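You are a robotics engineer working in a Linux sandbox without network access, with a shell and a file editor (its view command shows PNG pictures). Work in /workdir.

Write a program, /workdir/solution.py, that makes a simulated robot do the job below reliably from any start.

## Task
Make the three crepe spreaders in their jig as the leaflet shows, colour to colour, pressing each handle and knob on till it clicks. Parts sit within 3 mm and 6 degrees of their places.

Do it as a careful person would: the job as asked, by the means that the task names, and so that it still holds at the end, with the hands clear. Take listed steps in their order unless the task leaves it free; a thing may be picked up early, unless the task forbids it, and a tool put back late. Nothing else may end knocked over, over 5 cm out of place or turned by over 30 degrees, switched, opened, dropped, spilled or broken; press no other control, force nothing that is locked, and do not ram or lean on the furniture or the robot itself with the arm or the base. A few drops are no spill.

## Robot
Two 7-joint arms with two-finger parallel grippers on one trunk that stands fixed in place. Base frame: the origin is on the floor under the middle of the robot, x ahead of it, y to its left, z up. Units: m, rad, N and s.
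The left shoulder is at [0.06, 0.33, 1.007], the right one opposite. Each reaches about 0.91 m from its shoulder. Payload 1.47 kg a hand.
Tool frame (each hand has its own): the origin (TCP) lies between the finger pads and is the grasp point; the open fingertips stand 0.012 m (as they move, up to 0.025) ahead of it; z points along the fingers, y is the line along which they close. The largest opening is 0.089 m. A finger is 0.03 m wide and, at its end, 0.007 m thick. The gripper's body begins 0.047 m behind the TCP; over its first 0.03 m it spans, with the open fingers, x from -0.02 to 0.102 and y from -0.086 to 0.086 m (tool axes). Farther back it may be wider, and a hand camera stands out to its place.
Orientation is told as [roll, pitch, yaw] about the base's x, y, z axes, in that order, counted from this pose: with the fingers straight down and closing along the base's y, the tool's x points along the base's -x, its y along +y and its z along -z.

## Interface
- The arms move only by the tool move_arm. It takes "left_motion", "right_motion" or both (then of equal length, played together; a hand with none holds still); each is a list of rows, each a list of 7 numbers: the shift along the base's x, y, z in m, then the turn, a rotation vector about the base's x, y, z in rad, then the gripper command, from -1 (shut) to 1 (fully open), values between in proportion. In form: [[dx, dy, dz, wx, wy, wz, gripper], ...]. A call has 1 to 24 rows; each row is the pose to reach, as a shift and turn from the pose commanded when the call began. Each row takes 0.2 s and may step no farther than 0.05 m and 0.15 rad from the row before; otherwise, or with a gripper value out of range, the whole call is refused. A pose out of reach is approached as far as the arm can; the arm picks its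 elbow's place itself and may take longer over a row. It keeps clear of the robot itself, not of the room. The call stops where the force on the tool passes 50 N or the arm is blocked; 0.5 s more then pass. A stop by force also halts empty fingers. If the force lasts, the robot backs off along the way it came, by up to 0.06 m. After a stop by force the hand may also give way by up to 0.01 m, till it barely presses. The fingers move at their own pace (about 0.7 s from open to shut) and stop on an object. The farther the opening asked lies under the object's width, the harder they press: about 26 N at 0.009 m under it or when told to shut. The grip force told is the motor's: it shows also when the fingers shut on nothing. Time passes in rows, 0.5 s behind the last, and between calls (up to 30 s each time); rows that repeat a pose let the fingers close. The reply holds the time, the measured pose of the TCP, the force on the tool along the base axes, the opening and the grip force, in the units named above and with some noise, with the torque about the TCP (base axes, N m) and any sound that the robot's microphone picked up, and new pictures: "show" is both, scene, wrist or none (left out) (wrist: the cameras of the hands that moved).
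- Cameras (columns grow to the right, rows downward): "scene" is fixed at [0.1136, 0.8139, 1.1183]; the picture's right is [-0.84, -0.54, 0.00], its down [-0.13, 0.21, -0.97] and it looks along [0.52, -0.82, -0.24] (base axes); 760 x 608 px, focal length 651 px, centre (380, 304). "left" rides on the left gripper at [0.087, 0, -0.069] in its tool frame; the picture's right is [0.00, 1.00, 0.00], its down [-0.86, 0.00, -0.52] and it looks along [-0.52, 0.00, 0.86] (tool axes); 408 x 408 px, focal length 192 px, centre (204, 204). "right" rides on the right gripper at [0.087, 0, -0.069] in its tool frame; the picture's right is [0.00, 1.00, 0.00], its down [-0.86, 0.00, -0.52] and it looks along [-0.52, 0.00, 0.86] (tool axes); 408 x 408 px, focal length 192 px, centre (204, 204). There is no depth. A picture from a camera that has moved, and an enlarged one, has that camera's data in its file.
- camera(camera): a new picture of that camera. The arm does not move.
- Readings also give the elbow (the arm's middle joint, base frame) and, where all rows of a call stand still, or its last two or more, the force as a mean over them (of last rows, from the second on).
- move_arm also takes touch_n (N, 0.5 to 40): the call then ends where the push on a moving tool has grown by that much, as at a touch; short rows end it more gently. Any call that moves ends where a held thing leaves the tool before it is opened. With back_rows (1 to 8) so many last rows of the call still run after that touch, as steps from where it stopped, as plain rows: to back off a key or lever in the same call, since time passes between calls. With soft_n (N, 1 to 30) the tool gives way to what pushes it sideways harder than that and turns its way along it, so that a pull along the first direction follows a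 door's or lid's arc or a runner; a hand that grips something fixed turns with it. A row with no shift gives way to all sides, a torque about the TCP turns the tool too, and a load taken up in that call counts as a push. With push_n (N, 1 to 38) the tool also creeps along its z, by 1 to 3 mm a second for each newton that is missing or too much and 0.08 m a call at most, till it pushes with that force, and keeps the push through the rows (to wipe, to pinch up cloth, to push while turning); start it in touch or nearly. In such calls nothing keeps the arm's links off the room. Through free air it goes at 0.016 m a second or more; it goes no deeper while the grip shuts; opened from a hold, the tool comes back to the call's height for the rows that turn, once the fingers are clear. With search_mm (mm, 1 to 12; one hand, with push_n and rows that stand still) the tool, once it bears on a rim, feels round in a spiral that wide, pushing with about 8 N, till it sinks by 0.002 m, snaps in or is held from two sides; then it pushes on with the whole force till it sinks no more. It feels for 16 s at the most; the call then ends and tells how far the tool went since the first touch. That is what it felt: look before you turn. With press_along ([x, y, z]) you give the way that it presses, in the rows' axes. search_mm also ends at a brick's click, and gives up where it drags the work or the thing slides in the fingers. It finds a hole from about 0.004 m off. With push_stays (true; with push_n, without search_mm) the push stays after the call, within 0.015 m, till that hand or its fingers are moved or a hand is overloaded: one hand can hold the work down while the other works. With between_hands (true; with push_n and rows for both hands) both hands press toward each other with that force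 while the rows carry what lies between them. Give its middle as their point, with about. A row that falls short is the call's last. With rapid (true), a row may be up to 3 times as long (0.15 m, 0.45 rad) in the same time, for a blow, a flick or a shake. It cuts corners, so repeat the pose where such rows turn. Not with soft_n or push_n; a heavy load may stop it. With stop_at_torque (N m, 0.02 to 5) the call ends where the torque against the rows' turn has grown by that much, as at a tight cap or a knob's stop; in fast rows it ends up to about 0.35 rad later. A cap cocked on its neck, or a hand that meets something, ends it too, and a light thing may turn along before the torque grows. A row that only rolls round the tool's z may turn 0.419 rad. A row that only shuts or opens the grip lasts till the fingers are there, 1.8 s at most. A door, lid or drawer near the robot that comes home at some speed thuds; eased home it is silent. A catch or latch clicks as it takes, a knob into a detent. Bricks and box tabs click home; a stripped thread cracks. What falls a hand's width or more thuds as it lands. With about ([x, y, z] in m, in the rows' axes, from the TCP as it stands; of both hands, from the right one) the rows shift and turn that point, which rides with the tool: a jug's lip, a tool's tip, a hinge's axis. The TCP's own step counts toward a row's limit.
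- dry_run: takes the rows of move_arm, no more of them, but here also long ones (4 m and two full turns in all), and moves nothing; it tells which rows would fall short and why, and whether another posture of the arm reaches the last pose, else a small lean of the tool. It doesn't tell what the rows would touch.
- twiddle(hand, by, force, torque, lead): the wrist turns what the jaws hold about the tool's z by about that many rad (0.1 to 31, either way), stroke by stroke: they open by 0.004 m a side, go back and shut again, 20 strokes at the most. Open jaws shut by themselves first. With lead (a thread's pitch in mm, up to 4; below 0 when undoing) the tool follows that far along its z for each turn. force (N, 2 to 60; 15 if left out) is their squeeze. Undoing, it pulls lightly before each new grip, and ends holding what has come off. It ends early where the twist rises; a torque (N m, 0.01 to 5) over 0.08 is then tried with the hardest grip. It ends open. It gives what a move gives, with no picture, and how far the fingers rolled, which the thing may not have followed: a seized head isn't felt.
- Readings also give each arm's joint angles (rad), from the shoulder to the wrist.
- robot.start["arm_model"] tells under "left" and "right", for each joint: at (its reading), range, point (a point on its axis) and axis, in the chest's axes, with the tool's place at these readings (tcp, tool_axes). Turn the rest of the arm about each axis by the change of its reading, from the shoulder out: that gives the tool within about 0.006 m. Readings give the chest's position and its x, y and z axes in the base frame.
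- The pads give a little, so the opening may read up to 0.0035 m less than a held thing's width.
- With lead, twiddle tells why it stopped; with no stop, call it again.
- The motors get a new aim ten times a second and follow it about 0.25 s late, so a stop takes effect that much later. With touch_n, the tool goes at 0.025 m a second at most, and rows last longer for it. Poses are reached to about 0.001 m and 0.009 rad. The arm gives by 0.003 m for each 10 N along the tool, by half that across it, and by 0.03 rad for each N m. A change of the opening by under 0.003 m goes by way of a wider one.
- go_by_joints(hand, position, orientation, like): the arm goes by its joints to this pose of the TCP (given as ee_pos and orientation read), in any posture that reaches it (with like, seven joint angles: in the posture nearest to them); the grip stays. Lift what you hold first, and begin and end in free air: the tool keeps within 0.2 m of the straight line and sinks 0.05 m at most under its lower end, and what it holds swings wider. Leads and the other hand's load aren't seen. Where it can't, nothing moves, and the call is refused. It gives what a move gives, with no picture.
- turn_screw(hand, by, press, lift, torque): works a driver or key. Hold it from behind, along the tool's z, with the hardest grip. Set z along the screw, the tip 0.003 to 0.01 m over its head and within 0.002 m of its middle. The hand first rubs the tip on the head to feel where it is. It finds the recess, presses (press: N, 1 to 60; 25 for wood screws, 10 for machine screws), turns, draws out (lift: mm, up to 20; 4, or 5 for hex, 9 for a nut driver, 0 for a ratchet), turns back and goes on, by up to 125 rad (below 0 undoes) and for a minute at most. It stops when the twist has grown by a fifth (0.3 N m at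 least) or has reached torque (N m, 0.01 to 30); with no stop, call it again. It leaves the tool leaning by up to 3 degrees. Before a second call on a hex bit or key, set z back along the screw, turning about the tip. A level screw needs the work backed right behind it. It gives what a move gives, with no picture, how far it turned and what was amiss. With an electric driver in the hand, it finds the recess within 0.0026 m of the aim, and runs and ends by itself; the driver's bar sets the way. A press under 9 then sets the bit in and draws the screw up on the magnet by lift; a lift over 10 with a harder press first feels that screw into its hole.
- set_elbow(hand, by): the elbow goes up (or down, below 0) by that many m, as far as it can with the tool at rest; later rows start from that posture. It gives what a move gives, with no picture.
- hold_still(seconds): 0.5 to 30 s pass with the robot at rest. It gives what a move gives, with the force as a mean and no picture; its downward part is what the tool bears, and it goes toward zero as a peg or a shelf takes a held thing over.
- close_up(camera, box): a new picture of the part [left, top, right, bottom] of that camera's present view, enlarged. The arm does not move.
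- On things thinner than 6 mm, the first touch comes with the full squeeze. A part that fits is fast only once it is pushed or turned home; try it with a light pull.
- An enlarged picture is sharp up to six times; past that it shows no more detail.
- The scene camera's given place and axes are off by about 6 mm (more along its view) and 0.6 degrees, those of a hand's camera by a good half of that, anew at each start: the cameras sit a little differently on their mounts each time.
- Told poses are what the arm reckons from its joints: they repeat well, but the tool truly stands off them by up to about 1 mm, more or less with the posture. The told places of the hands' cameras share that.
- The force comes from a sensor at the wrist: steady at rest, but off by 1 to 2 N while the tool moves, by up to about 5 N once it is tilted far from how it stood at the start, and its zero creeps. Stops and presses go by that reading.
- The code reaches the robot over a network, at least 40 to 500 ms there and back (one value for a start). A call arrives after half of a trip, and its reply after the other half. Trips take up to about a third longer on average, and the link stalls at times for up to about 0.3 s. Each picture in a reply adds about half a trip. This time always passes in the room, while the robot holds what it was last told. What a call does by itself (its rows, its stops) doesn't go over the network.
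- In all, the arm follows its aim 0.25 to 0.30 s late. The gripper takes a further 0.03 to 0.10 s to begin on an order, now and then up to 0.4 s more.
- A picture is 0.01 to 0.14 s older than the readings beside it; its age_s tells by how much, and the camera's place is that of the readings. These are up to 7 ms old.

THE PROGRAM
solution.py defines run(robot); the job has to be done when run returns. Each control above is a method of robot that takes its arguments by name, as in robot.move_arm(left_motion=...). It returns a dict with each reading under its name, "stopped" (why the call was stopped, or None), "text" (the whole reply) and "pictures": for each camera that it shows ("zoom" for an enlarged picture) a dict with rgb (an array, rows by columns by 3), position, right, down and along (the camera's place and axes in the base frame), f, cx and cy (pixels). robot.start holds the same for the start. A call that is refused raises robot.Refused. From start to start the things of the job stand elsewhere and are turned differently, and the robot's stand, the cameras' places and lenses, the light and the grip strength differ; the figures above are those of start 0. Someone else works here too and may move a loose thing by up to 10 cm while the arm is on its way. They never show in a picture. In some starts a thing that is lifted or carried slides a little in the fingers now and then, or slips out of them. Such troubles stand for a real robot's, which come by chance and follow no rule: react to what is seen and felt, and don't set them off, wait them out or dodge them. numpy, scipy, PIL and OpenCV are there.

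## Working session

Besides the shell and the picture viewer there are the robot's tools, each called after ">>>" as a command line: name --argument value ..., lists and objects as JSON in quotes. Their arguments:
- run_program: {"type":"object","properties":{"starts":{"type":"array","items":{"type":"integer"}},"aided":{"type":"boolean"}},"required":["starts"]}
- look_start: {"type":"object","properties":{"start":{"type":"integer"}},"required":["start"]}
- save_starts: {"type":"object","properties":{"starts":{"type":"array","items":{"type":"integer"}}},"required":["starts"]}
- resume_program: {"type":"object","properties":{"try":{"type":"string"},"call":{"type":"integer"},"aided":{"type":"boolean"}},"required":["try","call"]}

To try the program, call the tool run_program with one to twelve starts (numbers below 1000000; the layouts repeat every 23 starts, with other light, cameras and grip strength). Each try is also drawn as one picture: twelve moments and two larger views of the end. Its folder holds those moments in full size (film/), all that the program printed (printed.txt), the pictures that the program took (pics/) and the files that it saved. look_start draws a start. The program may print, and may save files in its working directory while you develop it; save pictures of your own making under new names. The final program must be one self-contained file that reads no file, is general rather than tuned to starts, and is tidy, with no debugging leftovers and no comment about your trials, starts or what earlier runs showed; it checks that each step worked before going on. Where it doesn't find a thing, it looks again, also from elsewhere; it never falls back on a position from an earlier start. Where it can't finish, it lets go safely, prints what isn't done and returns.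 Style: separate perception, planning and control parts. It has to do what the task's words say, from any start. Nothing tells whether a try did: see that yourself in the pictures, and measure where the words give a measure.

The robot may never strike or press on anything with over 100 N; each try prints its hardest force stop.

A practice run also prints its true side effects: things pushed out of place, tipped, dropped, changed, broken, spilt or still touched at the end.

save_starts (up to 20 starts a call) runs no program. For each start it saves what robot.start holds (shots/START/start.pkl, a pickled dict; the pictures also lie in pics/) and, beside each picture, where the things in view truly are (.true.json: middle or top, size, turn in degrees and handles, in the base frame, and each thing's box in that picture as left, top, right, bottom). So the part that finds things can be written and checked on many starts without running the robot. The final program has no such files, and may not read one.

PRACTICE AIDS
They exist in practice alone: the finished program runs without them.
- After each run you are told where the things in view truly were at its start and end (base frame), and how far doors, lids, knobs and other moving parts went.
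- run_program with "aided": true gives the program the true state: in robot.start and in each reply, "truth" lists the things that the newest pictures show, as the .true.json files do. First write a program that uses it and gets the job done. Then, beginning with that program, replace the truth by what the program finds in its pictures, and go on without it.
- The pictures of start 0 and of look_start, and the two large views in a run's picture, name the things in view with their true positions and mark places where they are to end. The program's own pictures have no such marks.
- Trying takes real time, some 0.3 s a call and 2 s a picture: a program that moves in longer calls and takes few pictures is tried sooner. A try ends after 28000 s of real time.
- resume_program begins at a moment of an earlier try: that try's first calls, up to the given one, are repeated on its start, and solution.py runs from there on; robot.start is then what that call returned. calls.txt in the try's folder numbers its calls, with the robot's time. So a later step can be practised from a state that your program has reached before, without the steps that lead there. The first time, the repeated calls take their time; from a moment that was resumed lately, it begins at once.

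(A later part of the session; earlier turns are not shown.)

```bash
cd /workdir && cat src/c_percept.py
```

```text
# ======================================================================================
# Perception
# ======================================================================================

Edges = namedtuple('Edges', 'view points normals pixels found paint scale')
Fit = namedtuple('Fit', 'pose support painted count spread')

# Spreads (three shifts, three turns) that hold a fit near its first guess.
RESTING = (0.02, 0.02, 0.0005, 0.003, 0.003, 0.3)
STANDING = (0.02, 0.02, 0.0005, 0.01, 0.01, 0.3)
LOOSE = (0.02, 0.02, 0.01, 0.3, 0.3, 0.3)
SETTLED = (0.003, 0.003, 0.0005, 0.003, 0.003, 0.02)
HELD = (0.002, 0.001, 0.002, 0.008, 0.03, 0.008)

COARSE = (0.007, 0.004, 0.002, 0.001)
FINE = (0.003, 0.0015, 0.001)


def chroma(rgb):
    """How red, green and blue a colour is, whatever its brightness; then how wooden."""
    r, g, b = np.moveaxis(np.log(rgb + 8.0), -1, 0)
    red = r - g - 0.7 * np.maximum(g - b, 0) - np.maximum(b - g, 0)
    wood = ramp(r - b, 0.08, 0.25) * ramp(r - g, -0.08, 0.0) * (1 - ramp(red, 0.25, 0.45))
    return np.stack([red, g - np.maximum(r, b), b - np.maximum(r, g), wood], -1).astype(np.float32)


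FAINT = np.array([0.10, 0.05, -0.12])
VIVID = np.array([0.45, 0.32, 0.20])


def sample(image, pixels):
    """Values of an image at pixel positions, given as an array of n x m x 2."""
    pixels = np.clip(pixels, -5, 5000).astype(np.float32)
    return np.concatenate([cv2.remap(image, pixels[k:k + 30000], None, cv2.INTER_LINEAR,
                                     borderMode=cv2.BORDER_REPLICATE) for k in range(0, len(pixels), 30000)])


class Lens:
    """How a hand's camera truly sits on its mount: a shift and a turn in the camera's axes."""

    def __init__(self):
        self.error = np.zeros(6)


class View:
    """A picture from a hand's camera, with the pose and opening of that hand."""

    def __init__(self, picture, lens, tool, opening):
        self.rgb = np.asarray(picture['rgb'], np.float32)
        self.size = np.array(self.rgb.shape[1::-1])
        axes = np.column_stack([picture['right'], picture['down'], picture['along']])
        self.told = pose(picture['position'], turn(turn_vector(axes)))
        self.focal = picture['f']
        self.centre = np.array([picture['cx'], picture['cy']]) - 0.5
        self.lens, self.tool = lens, tool
        self.gripper = placed(tool, gripper_boxes(opening))
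        self.soft = cv2.GaussianBlur(self.rgb, (0, 0), 0.7)
        self.chroma = chroma(self.soft)

    @property
    def pose(self):
        return self.told @ pose(self.lens.error[:3], turn(self.lens.error[3:]))

    def project(self, points):
        """Pixels and depths of points."""
        local = carry(inverse(self.pose), points)
        depth = np.maximum(local[..., 2], 0.005)
        return local[..., :2] / depth[..., None] * self.focal + self.centre, depth

    def rays(self, pixels):
        flat = (np.asarray(pixels, float) - self.centre) / self.focal
        return unit(np.concatenate([flat, np.ones_like(flat[..., :1])], -1)) @ self.pose[:3, :3].T

    def within(self, pixels, border=2):
        return ((pixels >= border) & (pixels <= self.size - 1 - border)).all(-1)

    def sees(self, points, boxes):
        pixels, depth = self.project(points)
        return self.within(pixels) & (depth > 0.02) & ~Boxes(self.gripper + boxes).hide(self.pose[:3, 3], points)

    def patches(self, paint):
        """Middles of the patches of one colour: vivid ones, and faint spots on wood."""
        level = self.chroma[..., paint]
        wooden = cv2.blur(self.chroma[..., WOOD], (9, 9)) > 0.35
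        spots = (level > FAINT[paint]) & (level - cv2.blur(level, (11, 11)) > 0.12) & wooden
        found = []
        for mask, least in ((level > VIVID[paint], 6), (spots, 3)):
            _, _, stats, middles = cv2.connectedComponentsWithStats(mask.astype(np.uint8))
            for k in 1 + np.argsort(-stats[1:, 4])[:25]:
                if stats[k, 4] >= least and all(np.hypot(*(middles[k] - other)) > 2 for other in found):
                    found.append(middles[k])
        return np.array(found).reshape(-1, 2)


# ---- Fitting a shape's outline to the pictures ---------------------------------------

def outline(shape, at, view):
    """Points of the shape's outline and rings in a view, with outward picture normals and paint."""
    hulls = []
    for corners, paint in shape.pieces:
        pixels, depth = view.project(carry(at, corners))
        order = cv2.convexHull(pixels.astype(np.float32), returnPoints=False)[:, 0]
        a, b = order, np.roll(order, -1)
        side = pixels[b] - pixels[a]
        normal = unit(side[:, ::-1] * (1, -1))
        normal *= np.sign(np.sum(normal * (pixels[a] - pixels[a].mean(0))))
        ends = np.cumsum(np.linalg.norm(side, axis=1)) + 1e-9
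        count = int(np.clip(ends[-1] / 3, 12, 160))
        marks = (np.arange(count) + 0.5) * ends[-1] / count
        k = np.searchsorted(ends, marks)
        share = 1 - (ends[k] - marks) / (np.linalg.norm(side[k], axis=1) + 1e-9)
        share = share * depth[a[k]] / (share * depth[a[k]] + (1 - share) * depth[b[k]])
        points = corners[a[k]] + share[:, None] * (corners[b[k]] - corners[a[k]])
        hulls.append((points, normal[k], np.full(count, paint), normal, np.sum(normal * pixels[a], 1)))
    points, normals, paints = (np.concatenate([hull[k] for hull in hulls]) for k in range(3))
    beyond = view.project(carry(at, points))[0] + 1.5 * normals
    free = ~np.any([(beyond @ normal.T < limit).all(1) for *_, normal, limit in hulls], 0)
    if shape.band:
        paints[(points[:, 2] > shape.band[0]) & (points[:, 2] < shape.band[1])] = shape.band[2]
    groups = [(points[free], normals[free], paints[free])]
    eye = carry(inverse(at), view.pose[:3, 3])
    for ring in shape.rings:
        here, along, inside = (view.project(carry(at, ring.points + 1e-4 * way))[0]
                               for way in (0, ring.tangent, ring.inward))
        normal = unit((along - here)[:, ::-1] * (1, -1))
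        normal *= -np.sign(np.sum(normal * (inside - here), 1))[:, None]
        shown = np.sum(unit(eye - ring.points) * ring.facing, 1) > 0.25
        groups.append((ring.points[shown], normal[shown], np.full(shown.sum(), ring.paint)))
    return tuple(np.concatenate(column) for column in zip(*groups))


def trace(shape, at, view, reach, blockers):
    """Look across the expected outline, as far as reach, for the edges in the picture."""
    points, normals, paint = outline(shape, at, view)
    pixels, depth = view.project(carry(at, points))
    shown = view.within(pixels, 4) & (depth > 0.02) & ~blockers.hide(view.pose[:3, 3], carry(at, points))
    if not shown.any():
        return None
    points, normals, paint, pixels = points[shown], normals[shown], paint[shown], pixels[shown]
    scale = view.focal / depth[shown]
    span = np.clip(reach * scale, 1.5, 40)
    steps = np.arange(-np.ceil(span.max()) - 3, np.ceil(span.max()) + 3.1, 0.5)
    line = pixels[:, None] + steps[None, :, None] * normals[:, None]
    aside = (normals[:, ::-1] * (0.8, -0.8))[:, None]
    colours = sum(sample(view.rgb, line + k * aside) for k in (-1, 0, 1)) / 3
    slope = np.zeros(colours.shape[:2])
    slope[:, 1:-1] = np.linalg.norm(colours[:, 2:] - colours[:, :-2], axis=-1)
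    inner, outer, offsets = colours[:, :-8], colours[:, 8:], steps[4:-4]
    rows, column = np.arange(len(points)), np.minimum(paint, WOOD)
    level_in, level_out = chroma(inner)[rows, :, column], chroma(outer)[rows, :, column]
    light_in, light_out = inner.sum(-1) + 30, outer.sum(-1) + 30
    contrast = np.abs(inner - outer).sum(-1) / (light_in + light_out)
    faint = FAINT[np.minimum(paint, BLUE)][:, None]
    gate = np.select(
        [paint[:, None] == WOOD, paint[:, None] == DARK],
        [level_in * ramp(contrast, 0.025, 0.07), ramp(light_out / light_in, 1.1, 1.4)],
        ramp(level_in - level_out, 0.08, 0.25) * ramp(level_in, faint - 0.1, faint + 0.1))
    near = np.exp(-0.7 * (offsets / span[:, None]) ** 2) * (np.abs(offsets) <= span[:, None])
    peak = (slope[:, 4:-4] >= slope[:, 3:-5]) & (slope[:, 4:-4] >= slope[:, 5:-3])
    merit = np.sqrt(slope[:, 4:-4]) * gate * near * peak * (gate > 0.4)
    best = merit.argmax(1)
    window = best[:, None] + np.arange(2, 7)
    weights = slope[rows[:, None], window] ** 3 + 1e-9
    offset = (steps[window] * weights).sum(1) / weights.sum(1)
    return Edges(view, points, normals, pixels + offset[:, None] * normals, merit[rows, best] > 0.8, paint, scale)


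def misfit(edges, at):
    """How many pixels each outline point lies outside the edge that was found for it."""
    return np.sum((edges.view.project(carry(at, edges.points))[0] - edges.pixels) * edges.normals, 1)


def fit(shape, guess, views, spread, boxes=(), reaches=COARSE, axes=np.eye(3), pivot=(0, 0, 0)):
    """The pose near a guess at which the shape's outline lies best on the pictures' edges.

    spread tells how far the pivot may shift along, and the shape turn about, the given axes.
    """
    blockers = [Boxes(view.gripper + list(boxes)) for view in views]
    basis = np.kron(np.eye(2), axes)
    stiffness = basis @ np.diag(1 / np.square(spread)) @ basis.T
    at = guess.copy()
    for reach in reaches:
        traced = [trace(shape, at, view, reach, hidden) for view, hidden in zip(views, blockers)]
        traced = [edges for edges in traced if edges]
        if not traced:
            return Fit(guess, 0.0, 0.0, 0, np.array(spread))
        for _ in range(3):
            centre = carry(at, pivot)
            strayed = np.r_[centre - carry(guess, pivot), turn_vector(at[:3, :3] @ guess[:3, :3].T)]
            hessian, pull = stiffness.copy(), stiffness @ strayed
            for edges in traced:
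                camera, points = edges.view.pose, carry(at, edges.points)
                local = carry(inverse(camera), points)
                slant = -np.sum(edges.normals * local[:, :2], 1) / local[:, 2]
                push = np.column_stack([edges.normals, slant]) @ camera[:3, :3].T * edges.scale[:, None]
                jacobian = np.hstack([push, np.cross(points - centre, push)])
                error = misfit(edges, at)
                noise = 0.8 + 0.0003 * edges.scale
                weight = edges.found / noise ** 2 / (1 + (error / (0.3 + 0.25 * reach * edges.scale)) ** 2)
                hessian += jacobian.T @ (jacobian * weight[:, None])
                pull += jacobian.T @ (weight * error)
            step = -np.linalg.solve(hessian, pull)
            at = pose(centre + step[:3], turn(step[3:])) @ pose(-centre) @ at
    good = np.concatenate([e.found & (np.abs(misfit(e, at)) < 0.6 + 0.0005 * e.scale) for e in traced])
    painted = np.concatenate([e.paint < WOOD for e in traced])
    doubt = np.sqrt(np.diag(basis.T @ np.linalg.inv(hessian) @ basis))
    return Fit(at, good.mean(), good[painted].sum() / (painted.sum() + 2), int(good.sum()), doubt)


def calibrate(lens, views, jig, boxes):
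    """Find how a camera sits on its mount from several views of the jig; gives the jig's pose."""
    at = jig.pose
    for reach in (0.008, 0.004, 0.002, 0.001):
        traced = [trace(jig.shape, at, view, reach, Boxes(view.gripper + boxes)) for view in views]
        traced = [edges for edges in traced if edges]

        def errors(values, start=at):
            lens.error = values[:6]
            moved = start @ pose((*values[6:8], 0), turn(Z * values[8]))
            prior = values / np.repeat((0.004, 0.008, 0.05), 3)
            return np.concatenate([(misfit(e, moved) / e.scale)[e.found] / 0.001 for e in traced] + [prior])

        values = least_squares(errors, np.r_[lens.error, 0, 0, 0], loss='soft_l1', f_scale=0.3, x_scale=0.001).x
        lens.error = values[:6]
        at = at @ pose((*values[6:8], 0), turn(Z * values[8]))
    return at


# ---- Finding things ------------------------------------------------------------------

def likeness(shape, poses, view):
    """A quick score, 0 to 1, for each of many poses: do the probes fall on the right paint?"""
    probes, paint = shape.probes, shape.probes[:, 4].astype(int)
    points = np.einsum('nij,kj->nki', poses[:, :3, :3], probes[:, :3]) + poses[:, None, :3, 3]
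    pixels, depth = view.project(points)
    level = sample(view.chroma, pixels)[:, np.arange(len(paint)), paint]
    column = np.minimum(paint, BLUE)
    score = np.where(paint == WOOD, level, ramp(level, FAINT[column] - 0.1, VIVID[column]))
    rod = probes[:, 3] > 0
    if rod.any():
        along = unit(pixels[:, rod][:, -1] - pixels[:, rod][:, 0])
        across = (along[:, ::-1] * (1, -1))[:, None]
        radius = (probes[rod, 3] * view.focal / depth[:, rod])[..., None]
        contrast = 0
        for side in (-1, 1):
            inner, outer = (sample(view.soft, pixels[:, rod] + side * across * reach)
                            for reach in (0.55 * radius, 1.3 * radius + 1))
            contrast += ramp(np.abs(inner - outer).sum(-1) / (inner + outer + 20).sum(-1), 0.02, 0.15)
        score[:, rod] *= 0.3 + 0.35 * contrast
    return np.where(view.within(pixels), score, 0.2).mean(1)


def distinct(poses, scores, points, apart, count):
    """The best poses that put the given points at clearly different places."""
    places = np.einsum('nij,kj->nki', poses[:, :3, :3], points) + poses[:, None, :3, 3]
    scores, chosen = scores.copy(), []
    while len(chosen) < count and scores.max() > 0.3:
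        k = scores.argmax()
        chosen.append(poses[k])
        scores[np.linalg.norm(places - places[k], axis=-1).max(1) < apart] = 0
    return chosen


def guesses(shape, view, attitudes, boxes, count):
    """Likely poses that put one of the shape's anchors on a patch of its colour.

    attitudes are poses with the rotations and heights to try.
    """
    eye, blockers, poses = view.pose[:3, 3], Boxes(view.gripper + boxes), []
    rays = {paint: view.rays(view.patches(paint)) for paint in {paint for _, paint in shape.anchors}}
    for anchor, paint in shape.anchors:
        offset = attitudes[:, :3, :3] @ anchor
        drop = attitudes[:, 2, 3] + offset[:, 2] - eye[2]
        for ray in rays[paint]:
            if ray[2] > -0.2 or drop.max() > -0.02:
                continue
            spots = eye + ray * (drop / ray[2])[:, None]
            if not blockers.hide(eye, spots[[drop.argmax()]] - 0.008 * ray)[0]:
                moved = attitudes.copy()
                moved[:, :3, 3] = spots - offset
                poses.append(moved)
    if not poses:
        return []
    poses = np.concatenate(poses)
    return distinct(poses, likeness(shape, poses, view), shape.probes[:, :3], 0.012, count)


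def convincing(found):
    return found is not None and found.support > 0.55 and found.painted > 0.55 and found.count >= 12


def merit(found):
    return (found.support + found.painted) * found.count / (found.count + 10)


def search(thing, views, attitudes, spread, boxes, count=4):
    """The best fit of a thing anywhere in the views, or None."""
    fits = [fit(thing.shape, guess, [view], spread, boxes, pivot=thing.middle)
            for view in views for guess in guesses(thing.shape, view, attitudes, boxes, count)]
    fits = sorted(filter(convincing, fits), key=merit, reverse=True)[:4]
    if len(views) > 1:
        fits = [fit(thing.shape, found.pose, views, spread, boxes, pivot=thing.middle) for found in fits]
    return max(filter(convincing, fits), key=merit, default=None)


def headings(count, attitude):
    return np.array([pose(rotation=turn(Z * 2 * np.pi * k / count)) @ attitude for k in range(count)])


def find_upright(thing, views, world):
    """Find a thing the right way up, on the table or in the stand."""
    height, count, spread = {
        'jig': (0, 120, RESTING), 'bar': (BAR_HEIGHT, 180, RESTING),
        'handle': (STAND_TOP, 1, STANDING), 'knob': (0, 1, RESTING)}[thing.kind]
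    return search(thing, views, headings(count, pose(Z * (TABLE + height))), spread, world.boxes(without=[thing]))


def find_held(part, views, guess, boxes):
    """A part between the fingers: where it is expected, or slid and pivoted between the pads."""
    tool, half = views[0].tool, part.shape.boxes[0][1]
    pad = carry(tool, 0.012 * Z)

    def fit_from(start):
        return fit(part.shape, start, views, HELD, boxes, axes=tool[:3, :3], pivot=carry(inverse(start), pad))

    along = guess[:3, half.argmax()]
    across = np.cross(along, tool[:3, 1])
    poses = np.array([pose(pad, turn(tool[:3, 1] * angle)) @ shifted(guess, along * slide + across * aside - pad)
                      for angle, slide, aside in product(np.arange(-1.2, 1.21, 0.06),
                                                         np.arange(-1, 1.01, 0.05) * half.max(), (-0.008, 0, 0.008))])
    others = distinct(poses, likeness(part.shape, poses, views[0]), part.shape.probes[:, :3], 0.008, 3)
    unmoved = fit_from(guess)
    moved = max(map(fit_from, others), key=merit, default=unmoved)
    best = moved if merit(moved) > merit(unmoved) + 0.12 else unmoved
    return best if convincing(best) else None


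def find_again(thing, views, world, spread):
    """A thing close to where it is thought to be, or None."""
    found = fit(thing.shape, thing.pose, views, spread, world.boxes(without=[thing]), pivot=thing.middle)
    return found if convincing(found) else None


def stand_under(handles):
    """The pose of the stand in which these handles make a row."""
    feet = sorted((handle.pose[:2, 3] for handle in handles), key=lambda foot: foot[1])
    return pose((*np.mean(feet, 0), TABLE), turn(Z * heading_of(feet[-1] - feet[0])))


def find_leaflet(views):
    """The leaflet's pose from its pale edges against the table, or None."""
    up, half = turn(Y * LEAFLET_LEAN) @ Z, LEAFLET_WIDTH / 2
    inner = [Y * y + 0.008 * up for y in np.linspace(0.01 - half, half - 0.01, 14)]
    outer = [Y * y - 0.01 * X for y in np.linspace(0.01 - half, half - 0.01, 14)]
    for side, height in product((-1, 1), (0.01, 0.03, 0.05, 0.07)):
        inner.append(Y * side * (half - 0.008) + height * up)
        outer.append(Y * side * (half + 0.01) + height * up)

    def score(x, y, yaw):
        places = np.stack(np.meshgrid(x, y, [TABLE]), -1).reshape(-1, 1, 3)
        total, seen = 0, 3
        for view in views:
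            a, b = (view.project(places + np.array(points) @ turn(Z * yaw).T)[0] for points in (inner, outer))
            paper, table = np.log(sample(view.soft, a) + 8), np.log(sample(view.soft, b) + 8)
            pale = 1 - ramp(np.ptp(paper, axis=-1), 0.3, 0.45)
            shown = view.within(a) & view.within(b)
            total = total + (shown * pale * np.clip(paper[..., 0] - table[..., 0], -0.1, 0.4) / 0.4).sum(1)
            seen = seen + shown.sum(1)
        k = np.argmax(total / seen)
        return (total / seen)[k], *places[k, 0, :2], yaw

    _, x, y, yaw = max(score(np.arange(0.68, 1.0, 0.008), np.arange(-0.5, 0.65, 0.015), yaw)
                       for yaw in np.arange(-0.45, 0.46, 0.045))
    near = np.arange(-0.016, 0.017, 0.002)
    best, x, y, yaw = max(score(x + near, y + near, yaw + more) for more in np.arange(-0.04, 0.041, 0.01))
    return pose((x, y, TABLE), turn(Z * yaw)) if best > 0.5 else None
```

```bash
cd /workdir && cat src/d_plan.py
```

```text
# ======================================================================================
# Planning
# ======================================================================================

Style = namedtuple('Style', 'grip opening cost')
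Approach = namedtuple('Approach', 'entry joints path')
Pick = namedtuple('Pick', 'arm grip opening approach')
Place = namedtuple('Place', 'goal spin watch')

EASY_POSTURE = np.array([0, 0.7, 0, 2.0, 0, 0.0, 0])
OVERHEAD = 1.06
WATCH_DISTANCE = 0.065
LIFT = 0.04
# How deep a part goes into its seat, and from how far above and before it the seat is looked at.
ENTRY = {'bar': CRADLE_TOP - BOARD, 'handle': TENON, 'knob': PEG}
SEAT_WATCH = {'bar': (0.042, 0.0), 'handle': (0.04, 0.025), 'knob': (0.028, 0.04)}


def attitude(heading, tilt):
    """A tool's rotation: the fingers lean from straight down toward a heading, the camera on top."""
    return turn(Z * heading) @ turn(-Y * tilt) @ np.diag([1.0, -1.0, -1.0])


def balls_at(frames, balls):
    """Balls that ride on each of many frames."""
    centres = np.einsum('nij,kj->nki', frames[:, :3, :3], balls[:, :3]) + frames[:, None, :3, 3]
    return np.concatenate([centres, np.broadcast_to(balls[:, 3:], centres.shape[:2] + (1,))], -1)


def straight(start, goal, step=0.025, long_way=False):
    """Poses along a line, after the start; the turn is split into one about the vertical and a lean."""
    quaternion = Rotation.from_matrix(goal[:3, :3] @ start[:3, :3].T).as_quat()
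    twist = wrap(2 * np.arctan2(quaternion[2], quaternion[3]))
    lean = turn_vector(turn(-Z * twist) @ goal[:3, :3] @ start[:3, :3].T)
    if long_way:
        twist -= np.copysign(2 * np.pi, twist)
    shift = goal[:3, 3] - start[:3, 3]
    count = int(max(np.linalg.norm(shift) / step, np.hypot(twist, np.linalg.norm(lean)) / (4 * step))) + 1
    return [pose(start[:3, 3] + share * shift, turn(Z * share * twist) @ turn(share * lean) @ start[:3, :3])
            for share in np.arange(1, count + 1) / count]


def detours(start, goal):
    """Paths between two poses, the short and low ones first."""
    low, high = sorted((start[2, 3], goal[2, 3]))
    lines = [([], [])]
    for height, front in product((low, high, high + 0.03, high + 0.08, high + 0.15, high + 0.24), (9, 0.53, 0.44)):
        sides = []
        for end in (start, goal):
            raised = shifted(end, Z * max(height - end[2, 3], 0))
            drawn = shifted(raised, X * min(front - end[0, 3], 0))
            sides.append([raised, drawn, shifted(drawn, Z * (height - drawn[2, 3]))])
        if height < 1.2 and (front > 1 or max(start[0, 3], goal[0, 3]) > front):
            lines.append((sides[0], sides[1][::-1]))

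    def effort(line):
        points = np.array([corner[:3, 3] for corner in (start, *line[0], *line[1], goal)])
        return np.linalg.norm(np.diff(points, axis=0), axis=1) @ (points[1:, 2] + points[:-1, 2] - 2 * TABLE + 0.1)

    far_round = angle_between(start[:3, 1], goal[:3, 1]) > 1.6
    for long_way, (out, back) in product((False, True)[:1 + far_round], sorted(lines, key=effort)):
        corners, path = [start, *out, *back, goal], []
        for k, (a, b) in enumerate(zip(corners, corners[1:])):
            if not np.allclose(a, b, atol=1e-4):
                path += straight(a, b, long_way=long_way and k == len(out)) + [b]
        yield np.array(path or [goal])


class Arm:
    """The joints of one arm, as the robot describes them, and the state they are in."""

    def __init__(self, start, side):
        model = start['arm_model'][side]
        chest = pose(start['chest position'], np.array(start['chest axes']).T)
        self.side, self.outward = side, 1 if side == 'left' else -1
        self.zero, self.limits = np.array(model['at']), np.array(model['range'])
        self.points = carry(chest, model['point'])
        self.axes = unit(np.array(model['axis']) @ chest[:3, :3].T)
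        self.skews = np.cross(np.eye(3), self.axes[:, None])
        self.zero_tool = chest @ pose(model['tcp'], np.array(model['tool_axes']).T)
        self.home = pose((0.47, 0.42 * self.outward, 1.08), attitude(0.2 * self.outward, 0.4))
        self.home_joints = self.easiest(self.home[None])[0][0]
        self.tool, self.joints = self.zero_tool, self.zero

    def forward(self, joints):
        """Tool poses, and the points and directions of the joints' axes, for many postures."""
        angles = (joints - self.zero)[..., None, None]
        turns = np.eye(3) + np.sin(angles) * self.skews + (1 - np.cos(angles)) * (self.skews @ self.skews)
        frames = np.tile(np.eye(4), (len(joints), 7, 1, 1))
        frames[..., :3, :3] = turns
        frames[..., :3, 3] = self.points - np.einsum('nkij,kj->nki', turns, self.points)
        for k in range(1, 7):
            frames[:, k] = frames[:, k - 1] @ frames[:, k]
        points = np.einsum('nkij,kj->nki', frames[..., :3, :3], self.points) + frames[..., :3, 3]
        return frames[:, 6] @ self.zero_tool, points, np.einsum('nkij,kj->nki', frames[..., :3, :3], self.axes)

    def solve(self, tools, joints, steps, relax=0.0):
        """The postures nearest to the given ones that reach the tool poses, and which of them do.

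        With relax, the spare freedom of the arm is used to bring its rolling joints toward zero.
        """
        for _ in range(steps):
            now, points, axes = self.forward(joints)
            turns = turn_vector(tools[:, :3, :3] @ now[:, :3, :3].transpose(0, 2, 1))
            error = np.hstack([tools[:, :3, 3] - now[:, :3, 3], 0.3 * turns])
            reached = np.linalg.norm(error, axis=1) < 0.001
            if reached.all() and not relax:
                break
            columns = np.concatenate([np.cross(axes, now[:, None, :3, 3] - points), 0.3 * axes], -1)
            wish = -relax * joints * (0.3, 0, 1, 0, 0.6, 0, 0.4)
            square = columns.transpose(0, 2, 1) @ columns + 1e-4 * np.eye(6)
            rest = error - np.einsum('nk,nki->ni', wish, columns)
            step = wish + (columns @ np.linalg.solve(square, rest[..., None]))[..., 0]
            step /= np.maximum(np.abs(step).max(1, keepdims=True) / 0.3, 1)
            joints = np.clip(joints + step, *self.limits.T)
        return joints, reached

    def easiest(self, tools):
        """An easy posture for each tool pose, and which poses are in reach."""
        joints, _ = self.solve(tools, np.tile(EASY_POSTURE, (len(tools), 1)), 22, relax=0.4)
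        return self.solve(tools, joints, 6)

    def slack(self, joints):
        """How far each posture is from a joint's limit or a stretched elbow."""
        to_limits = np.minimum(joints - self.limits[:, 0], self.limits[:, 1] - joints)
        return np.minimum(to_limits.min(-1), joints[..., 3] - 0.55)

    def track(self, path, joints):
        """The postures that the arm takes along a path, or None if it can't follow."""
        postures, least = [], min(0.05, self.slack(joints) - 0.02)
        for tool in path:
            (joints,), (reached,) = self.solve(tool[None], joints[None], 6)
            if not reached or self.slack(joints) < least:
                return None
            postures.append(joints)
        return np.array(postures)

    def balls(self, joints):
        """Balls that fill the arm from the elbow to the wrist, with a margin, for many postures."""
        _, points, axes = self.forward(joints)
        elbow, wrist = points[:, 3], points[:, 4]
        bend = wrist + axes[:, 4] * np.sum((elbow - wrist) * axes[:, 4], 1, keepdims=True)
        corner = points[:, 6] + axes[:, 6] * np.sum((wrist - points[:, 6]) * axes[:, 6], 1, keepdims=True)
        balls = [(corner, 0.06), (wrist + 0.025 * axes[:, 5], 0.068), (wrist - 0.025 * axes[:, 5], 0.068),
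                 *((wrist + share * (bend - wrist), 0.08) for share in (0.2, 0.4, 0.6, 0.8)), (elbow, 0.095)]
        return np.stack([np.column_stack([centre, np.full(len(joints), radius)]) for centre, radius in balls], 1)


class Room:
    """Tells how much room an arm has, with its fingers at some opening and perhaps a part in them."""

    def __init__(self, world, arm, opening, without=(), part=None, hold=None):
        self.arm = arm
        fingers, body = gripper_balls(opening)
        self.hand = np.vstack([fingers + (0, 0, 0, 0.001), body + (0, 0, 0, 0.005)])
        if part is not None:
            self.hand = np.vstack([self.hand, balls_at(hold[None], part.shape.balls)[0]])
        idle = -arm.outward
        others = [box((0, 0.32 * idle, 1.06), (0.55, 0.6 * idle, 1.6)), box((0, -2, 0), (2, -0.74, 2))]
        self.things = Boxes(world.boxes(without) + others)
        self.trunk = Boxes([box((-0.3, -0.4, 0), (0.13, 0.4, 1.07))])

    def gaps(self, balls, trunk=True):
        """For each set of balls, the least gap to the things and to the table."""
        centres, radii = balls[..., :3].reshape(-1, 3), balls[..., 3]
        away = np.concatenate([self.things.distance(centres[k:k + 5000]) for k in range(0, len(centres), 5000)])
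        if trunk:
            away = np.minimum(away, self.trunk.distance(centres))
        return (away.reshape(radii.shape) - radii).min(1), (balls[..., 2] - radii).min(1) - TABLE

    def of_hand(self, tools):
        return np.minimum(*self.gaps(balls_at(np.asarray(tools), self.hand)))

    def of_arm(self, postures):
        balls = self.arm.balls(postures)
        return np.minimum.reduce([*self.gaps(balls[:, :3]), *self.gaps(balls[:, 3:], trunk=False)])

    def crowding(self, tools):
        """A cost for each tool pose that grows as the hand nears things; infinite where it touches."""
        cost = np.full(len(tools), np.inf)
        balls = balls_at(tools, self.hand)
        possible = np.flatnonzero((tools[:, 2, 2] < 0.15) & ((balls[..., 2] - balls[..., 3]).min(1) > TABLE))
        if len(possible):
            gap = self.gaps(balls[possible])[0]
            cost[possible] = np.where(gap > 0, 1.5 * ramp(-gap, -0.012, 0) ** 2, np.inf)
        return cost

    def strain(self, tools, cost):
        """Adds to finite costs how awkward each tool pose is for the arm."""
        cost, possible = cost.copy(), np.flatnonzero(np.isfinite(cost))
        if len(possible):
            joints, reached = self.arm.easiest(tools[possible])
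            slack, room = self.arm.slack(joints), self.of_arm(joints)
            awkward = (2 * ramp(-slack, -0.5, 0) ** 2 + ramp(-room, -0.03, 0)
                       + 0.04 * np.square(joints[:, ::2]).sum(1))
            cost[possible] += np.where(reached & (slack > 0.08) & (room > 0), awkward, np.inf)
        return cost

    def follow(self, path, joints, need=0.0):
        """The posture at the end of a path, or None if the path is blocked or out of reach."""
        if np.any(self.of_hand(path) < need):
            return None
        postures = self.arm.track(path, joints)
        if postures is None or self.of_arm(postures).min() < min(0, self.of_arm(joints[None])[0] - 0.003):
            return None
        return postures[-1]

    def routes(self, start, joints, goal):
        """Clear paths to a goal, each with the posture at its end."""
        first, last = self.of_hand([start, goal])
        for path in detours(start, goal):
            from_start, from_goal = (np.linalg.norm(path[:, :2, 3] - end[:2, 3], axis=1) for end in (start, goal))
            need = np.minimum(np.minimum(first + 0.2 * from_start, last + 0.2 * from_goal), 0.025) - 0.004
            end = self.follow(path, joints, need)
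            if end is not None:
                yield path, end

    def ways_up(self, start, joints):
        """Clear paths to above all things, where the arm may change its posture freely."""
        for near, far in ((0.42, 0.7), (0.5, 0.6), (0.5, 0.5)):
            goal = start.copy()
            goal[0, 3], goal[2, 3] = np.clip(start[0, 3], near, far), max(start[2, 3], OVERHEAD)
            if self.arm.solve(goal[None], joints[None], 15)[1][0]:
                yield from islice(self.routes(start, joints, goal), 1)

    def approach(self, goal, joints):
        """How to come down to a goal from above so as to be there in the given posture, or None."""
        for path, entry_joints in self.ways_up(goal, joints):
            return Approach(path[-1], entry_joints, np.array([*path[-2::-1], goal, goal]))
        return None


# ---- Grasps --------------------------------------------------------------------------

def spins(part):
    """The turns that leave a part looking the same."""
    return headings(2 if part.kind == 'bar' else 24, np.eye(4))


def styles(part):
    """Ways to hold a part: the tool's pose in the part's frame, the opening before, and a cost."""
    if part.kind == 'bar':
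        spots = [(part.middle + X * x, 25 * abs(x)) for x in (0, -0.02, 0.02)]
        tilts, best, depths = (0, 0.2, 0.35, 0.5, 0.65, 0.8, 0.95), 0.5, (0.007, 0.0045, 0.002, -0.001)
    elif part.kind == 'handle':
        spots = [(Z * (HANDLE_LENGTH[part.colour] / 2 + z), 20 * abs(z - 0.005)) for z in (0.005, -0.012, 0.025, 0.045)]
        tilts, best, depths = (1.0, 1.15, 1.3, 1.45, 1.57), 1.25, (0.017, 0.008, 0.0045, 0.0025)
    else:
        spots = [(part.middle, 0)]
        tilts, best, depths = (0.25, 0.45, 0.65, 0.85, 1.05, 1.25, 1.45), 0.75, (0.011, 0.009, 0.006)
    found = []
    for (spot, off_centre), tilt, (rank, depth), (spare, tight) in product(
            spots, tilts, enumerate(depths), ((0.02, 0), (0.008, 1.2))):
        low_side = 0 if part.kind == 'handle' else -0.008 * min(1, 2 * np.sin(tilt))
        grip = pose(spot, attitude(0, tilt)) @ pose((-low_side, 0, depth - fingertip(part.width)))
        found.append(Style(grip, part.width + spare, off_centre + abs(tilt - best) + 0.35 * rank + tight))
    return found


def ways_out(tool):
    """Directions in which an open hand can come to a part or leave it, the better one first."""
    back = -tool[:3, 2]
    return (Z, back) if back[2] > 0.6 else (back, Z)


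def seat_watch(part, tool):
    """From where a hand that holds a part looks at its seat, given the hand's pose when the part is home."""
    above, before = SEAT_WATCH[part.kind]
    return shifted(tool, Z * above - before * unit(np.cross(Z, tool[:3, 1])))


class Planner:
    def __init__(self, world, arms):
        self.world, self.arms = world, arms

    def costs(self, arm, part, frames, choices):
        """For each style and each pose of a part: the cost of having the hand there, open and shut."""
        tools = np.array([frames @ style.grip for style in choices])
        shut = Room(self.world, arm, part.width, [part])
        cost = np.zeros(tools.shape[:2])
        for opening in {style.opening for style in choices}:
            rows = np.array([style.opening == opening for style in choices])
            crowding = Room(self.world, arm, opening, [part]).crowding(tools[rows].reshape(-1, 4, 4))
            cost[rows] = crowding.reshape(-1, len(frames))
        tools = tools.reshape(-1, 4, 4)
        lowest = (balls_at(tools, shut.hand) @ (0, 0, 1, -1)).min(1)
        return shut.strain(tools, np.where(lowest > TABLE, cost.ravel(), np.inf)).reshape(cost.shape)

    def pick(self, part, goals):
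        """The best way to take a part so that it can be brought to one of the goals, or None."""
        turns, choices = spins(part), sorted(styles(part), key=lambda style: style.cost)
        frames = (np.array(goals)[:, None] @ turns).reshape(-1, 4, 4)
        for tier in (choices[:14], choices[14:70], choices[70:]):
            options = []
            for arm in self.arms if tier else ():
                taking = self.costs(arm, part, part.pose @ turns, tier)
                usable = np.flatnonzero(np.isfinite(taking).any(1))
                if len(usable):
                    leaving = self.costs(arm, part, frames, [tier[k] for k in usable]).min(1)
                    options += [(tier[k].cost + taking[k, s] + last, arm, tier[k], turns[s])
                                for k, last in zip(usable, leaving) for s in np.argsort(taking[k])[:4]]
            options = sorted((option for option in options if np.isfinite(option[0])), key=lambda option: option[0])
            for _, arm, style, spin in options[:4] + options[4::5][:8]:
                pick = self.rehearse(arm, part, spin @ style.grip, style.opening, goals)
                if pick:
                    return pick
        return None

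    def rehearse(self, arm, part, grip, opening, goals):
        """Goes through a whole transfer in thought; gives the pick if all of it works."""
        tool = part.pose @ grip
        joints, lifted = arm.easiest(tool[None])[0][0], shifted(tool, Z * LIFT)
        beside = Room(self.world, arm, opening, [part])
        lifted_joints = beside.follow(straight(tool, lifted, 0.01), joints)
        if lifted_joints is None or not self.place(arm, part, inverse(grip), goals, lifted, lifted_joints):
            return None
        for way in ways_out(tool):
            watch = shifted(tool, way * WATCH_DISTANCE)
            watch_joints = beside.follow(straight(tool, watch, 0.01), joints)
            if watch_joints is not None:
                approach = Room(self.world, arm, opening).approach(watch, watch_joints)
                if approach:
                    return Pick(arm, grip, opening, approach)
        return None

    def place(self, arm, part, hold, goals, start, joints):
        """The best way to bring a held part to one of the goals and leave it there, or None."""
        options = list(product(goals, spins(part)))
        tools = np.array([goal @ spin @ inverse(hold) for goal, spin in options])
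        released = Room(self.world, arm, part.width + 0.008, [part])
        loaded = Room(self.world, arm, part.width, [part], part, hold)
        swing = np.linalg.norm(turn_vector(tools[:, :3, :3] @ start[:3, :3].T), axis=1)
        travel = np.linalg.norm(tools[:, :3, 3] - start[:3, 3], axis=1)
        cost = released.strain(tools, released.crowding(tools) + 0.25 * swing + travel)
        for k in np.argsort(cost)[:4]:
            if np.isfinite(cost[k]):
                watch = seat_watch(part, tools[k])
                above = shifted(tools[k], Z * (watch[2, 3] - tools[k][2, 3]))
                for _, end in islice(loaded.routes(start, joints, watch), 1):
                    if released.follow(straight(watch, above) + straight(above, tools[k], 0.01), end) is not None:
                        return Place(*options[k], watch)
        return None

    def viewpoints(self, arm, point, distance, opening, shown=()):
        """Tool poses from which an arm's camera sees a point: easy ones, and unlike the views shown."""
        sight = unit(np.array([-0.38, 0, 0.925]))
        bearing = heading_of(point - arm.points[0])
        rotations = [attitude(bearing + aside, tilt) for aside, tilt in product(
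            np.arange(-0.9, 0.91, 0.3), (0.15, 0.4, 0.65, 0.9, 1.15))]
        eyes = np.array([point - distance * rotation @ sight for rotation in rotations])
        tools = np.array([pose(eye - rotation @ CAMERA_MOUNT, rotation) for eye, rotation in zip(eyes, rotations)])
        room = Room(self.world, arm, opening)
        cost = np.where(room.of_hand(tools) > 0.025, 0.0, np.inf)
        cost += 3 * Boxes(self.world.boxes()).hide(point + 0.03 * Z, eyes)
        for view in shown:
            unlike = np.linalg.norm(turn_vector(tools[:, :3, :3] @ view.tool[:3, :3].T), axis=1)
            cost += 3 * ramp(-unlike - 3 * np.linalg.norm(eyes - view.pose[:3, 3], axis=1), -1.5, 0) ** 2
        cost = room.strain(tools, cost)
        return [(cost[k], tools[k]) for k in np.argsort(cost)[:6] if np.isfinite(cost[k])]
```

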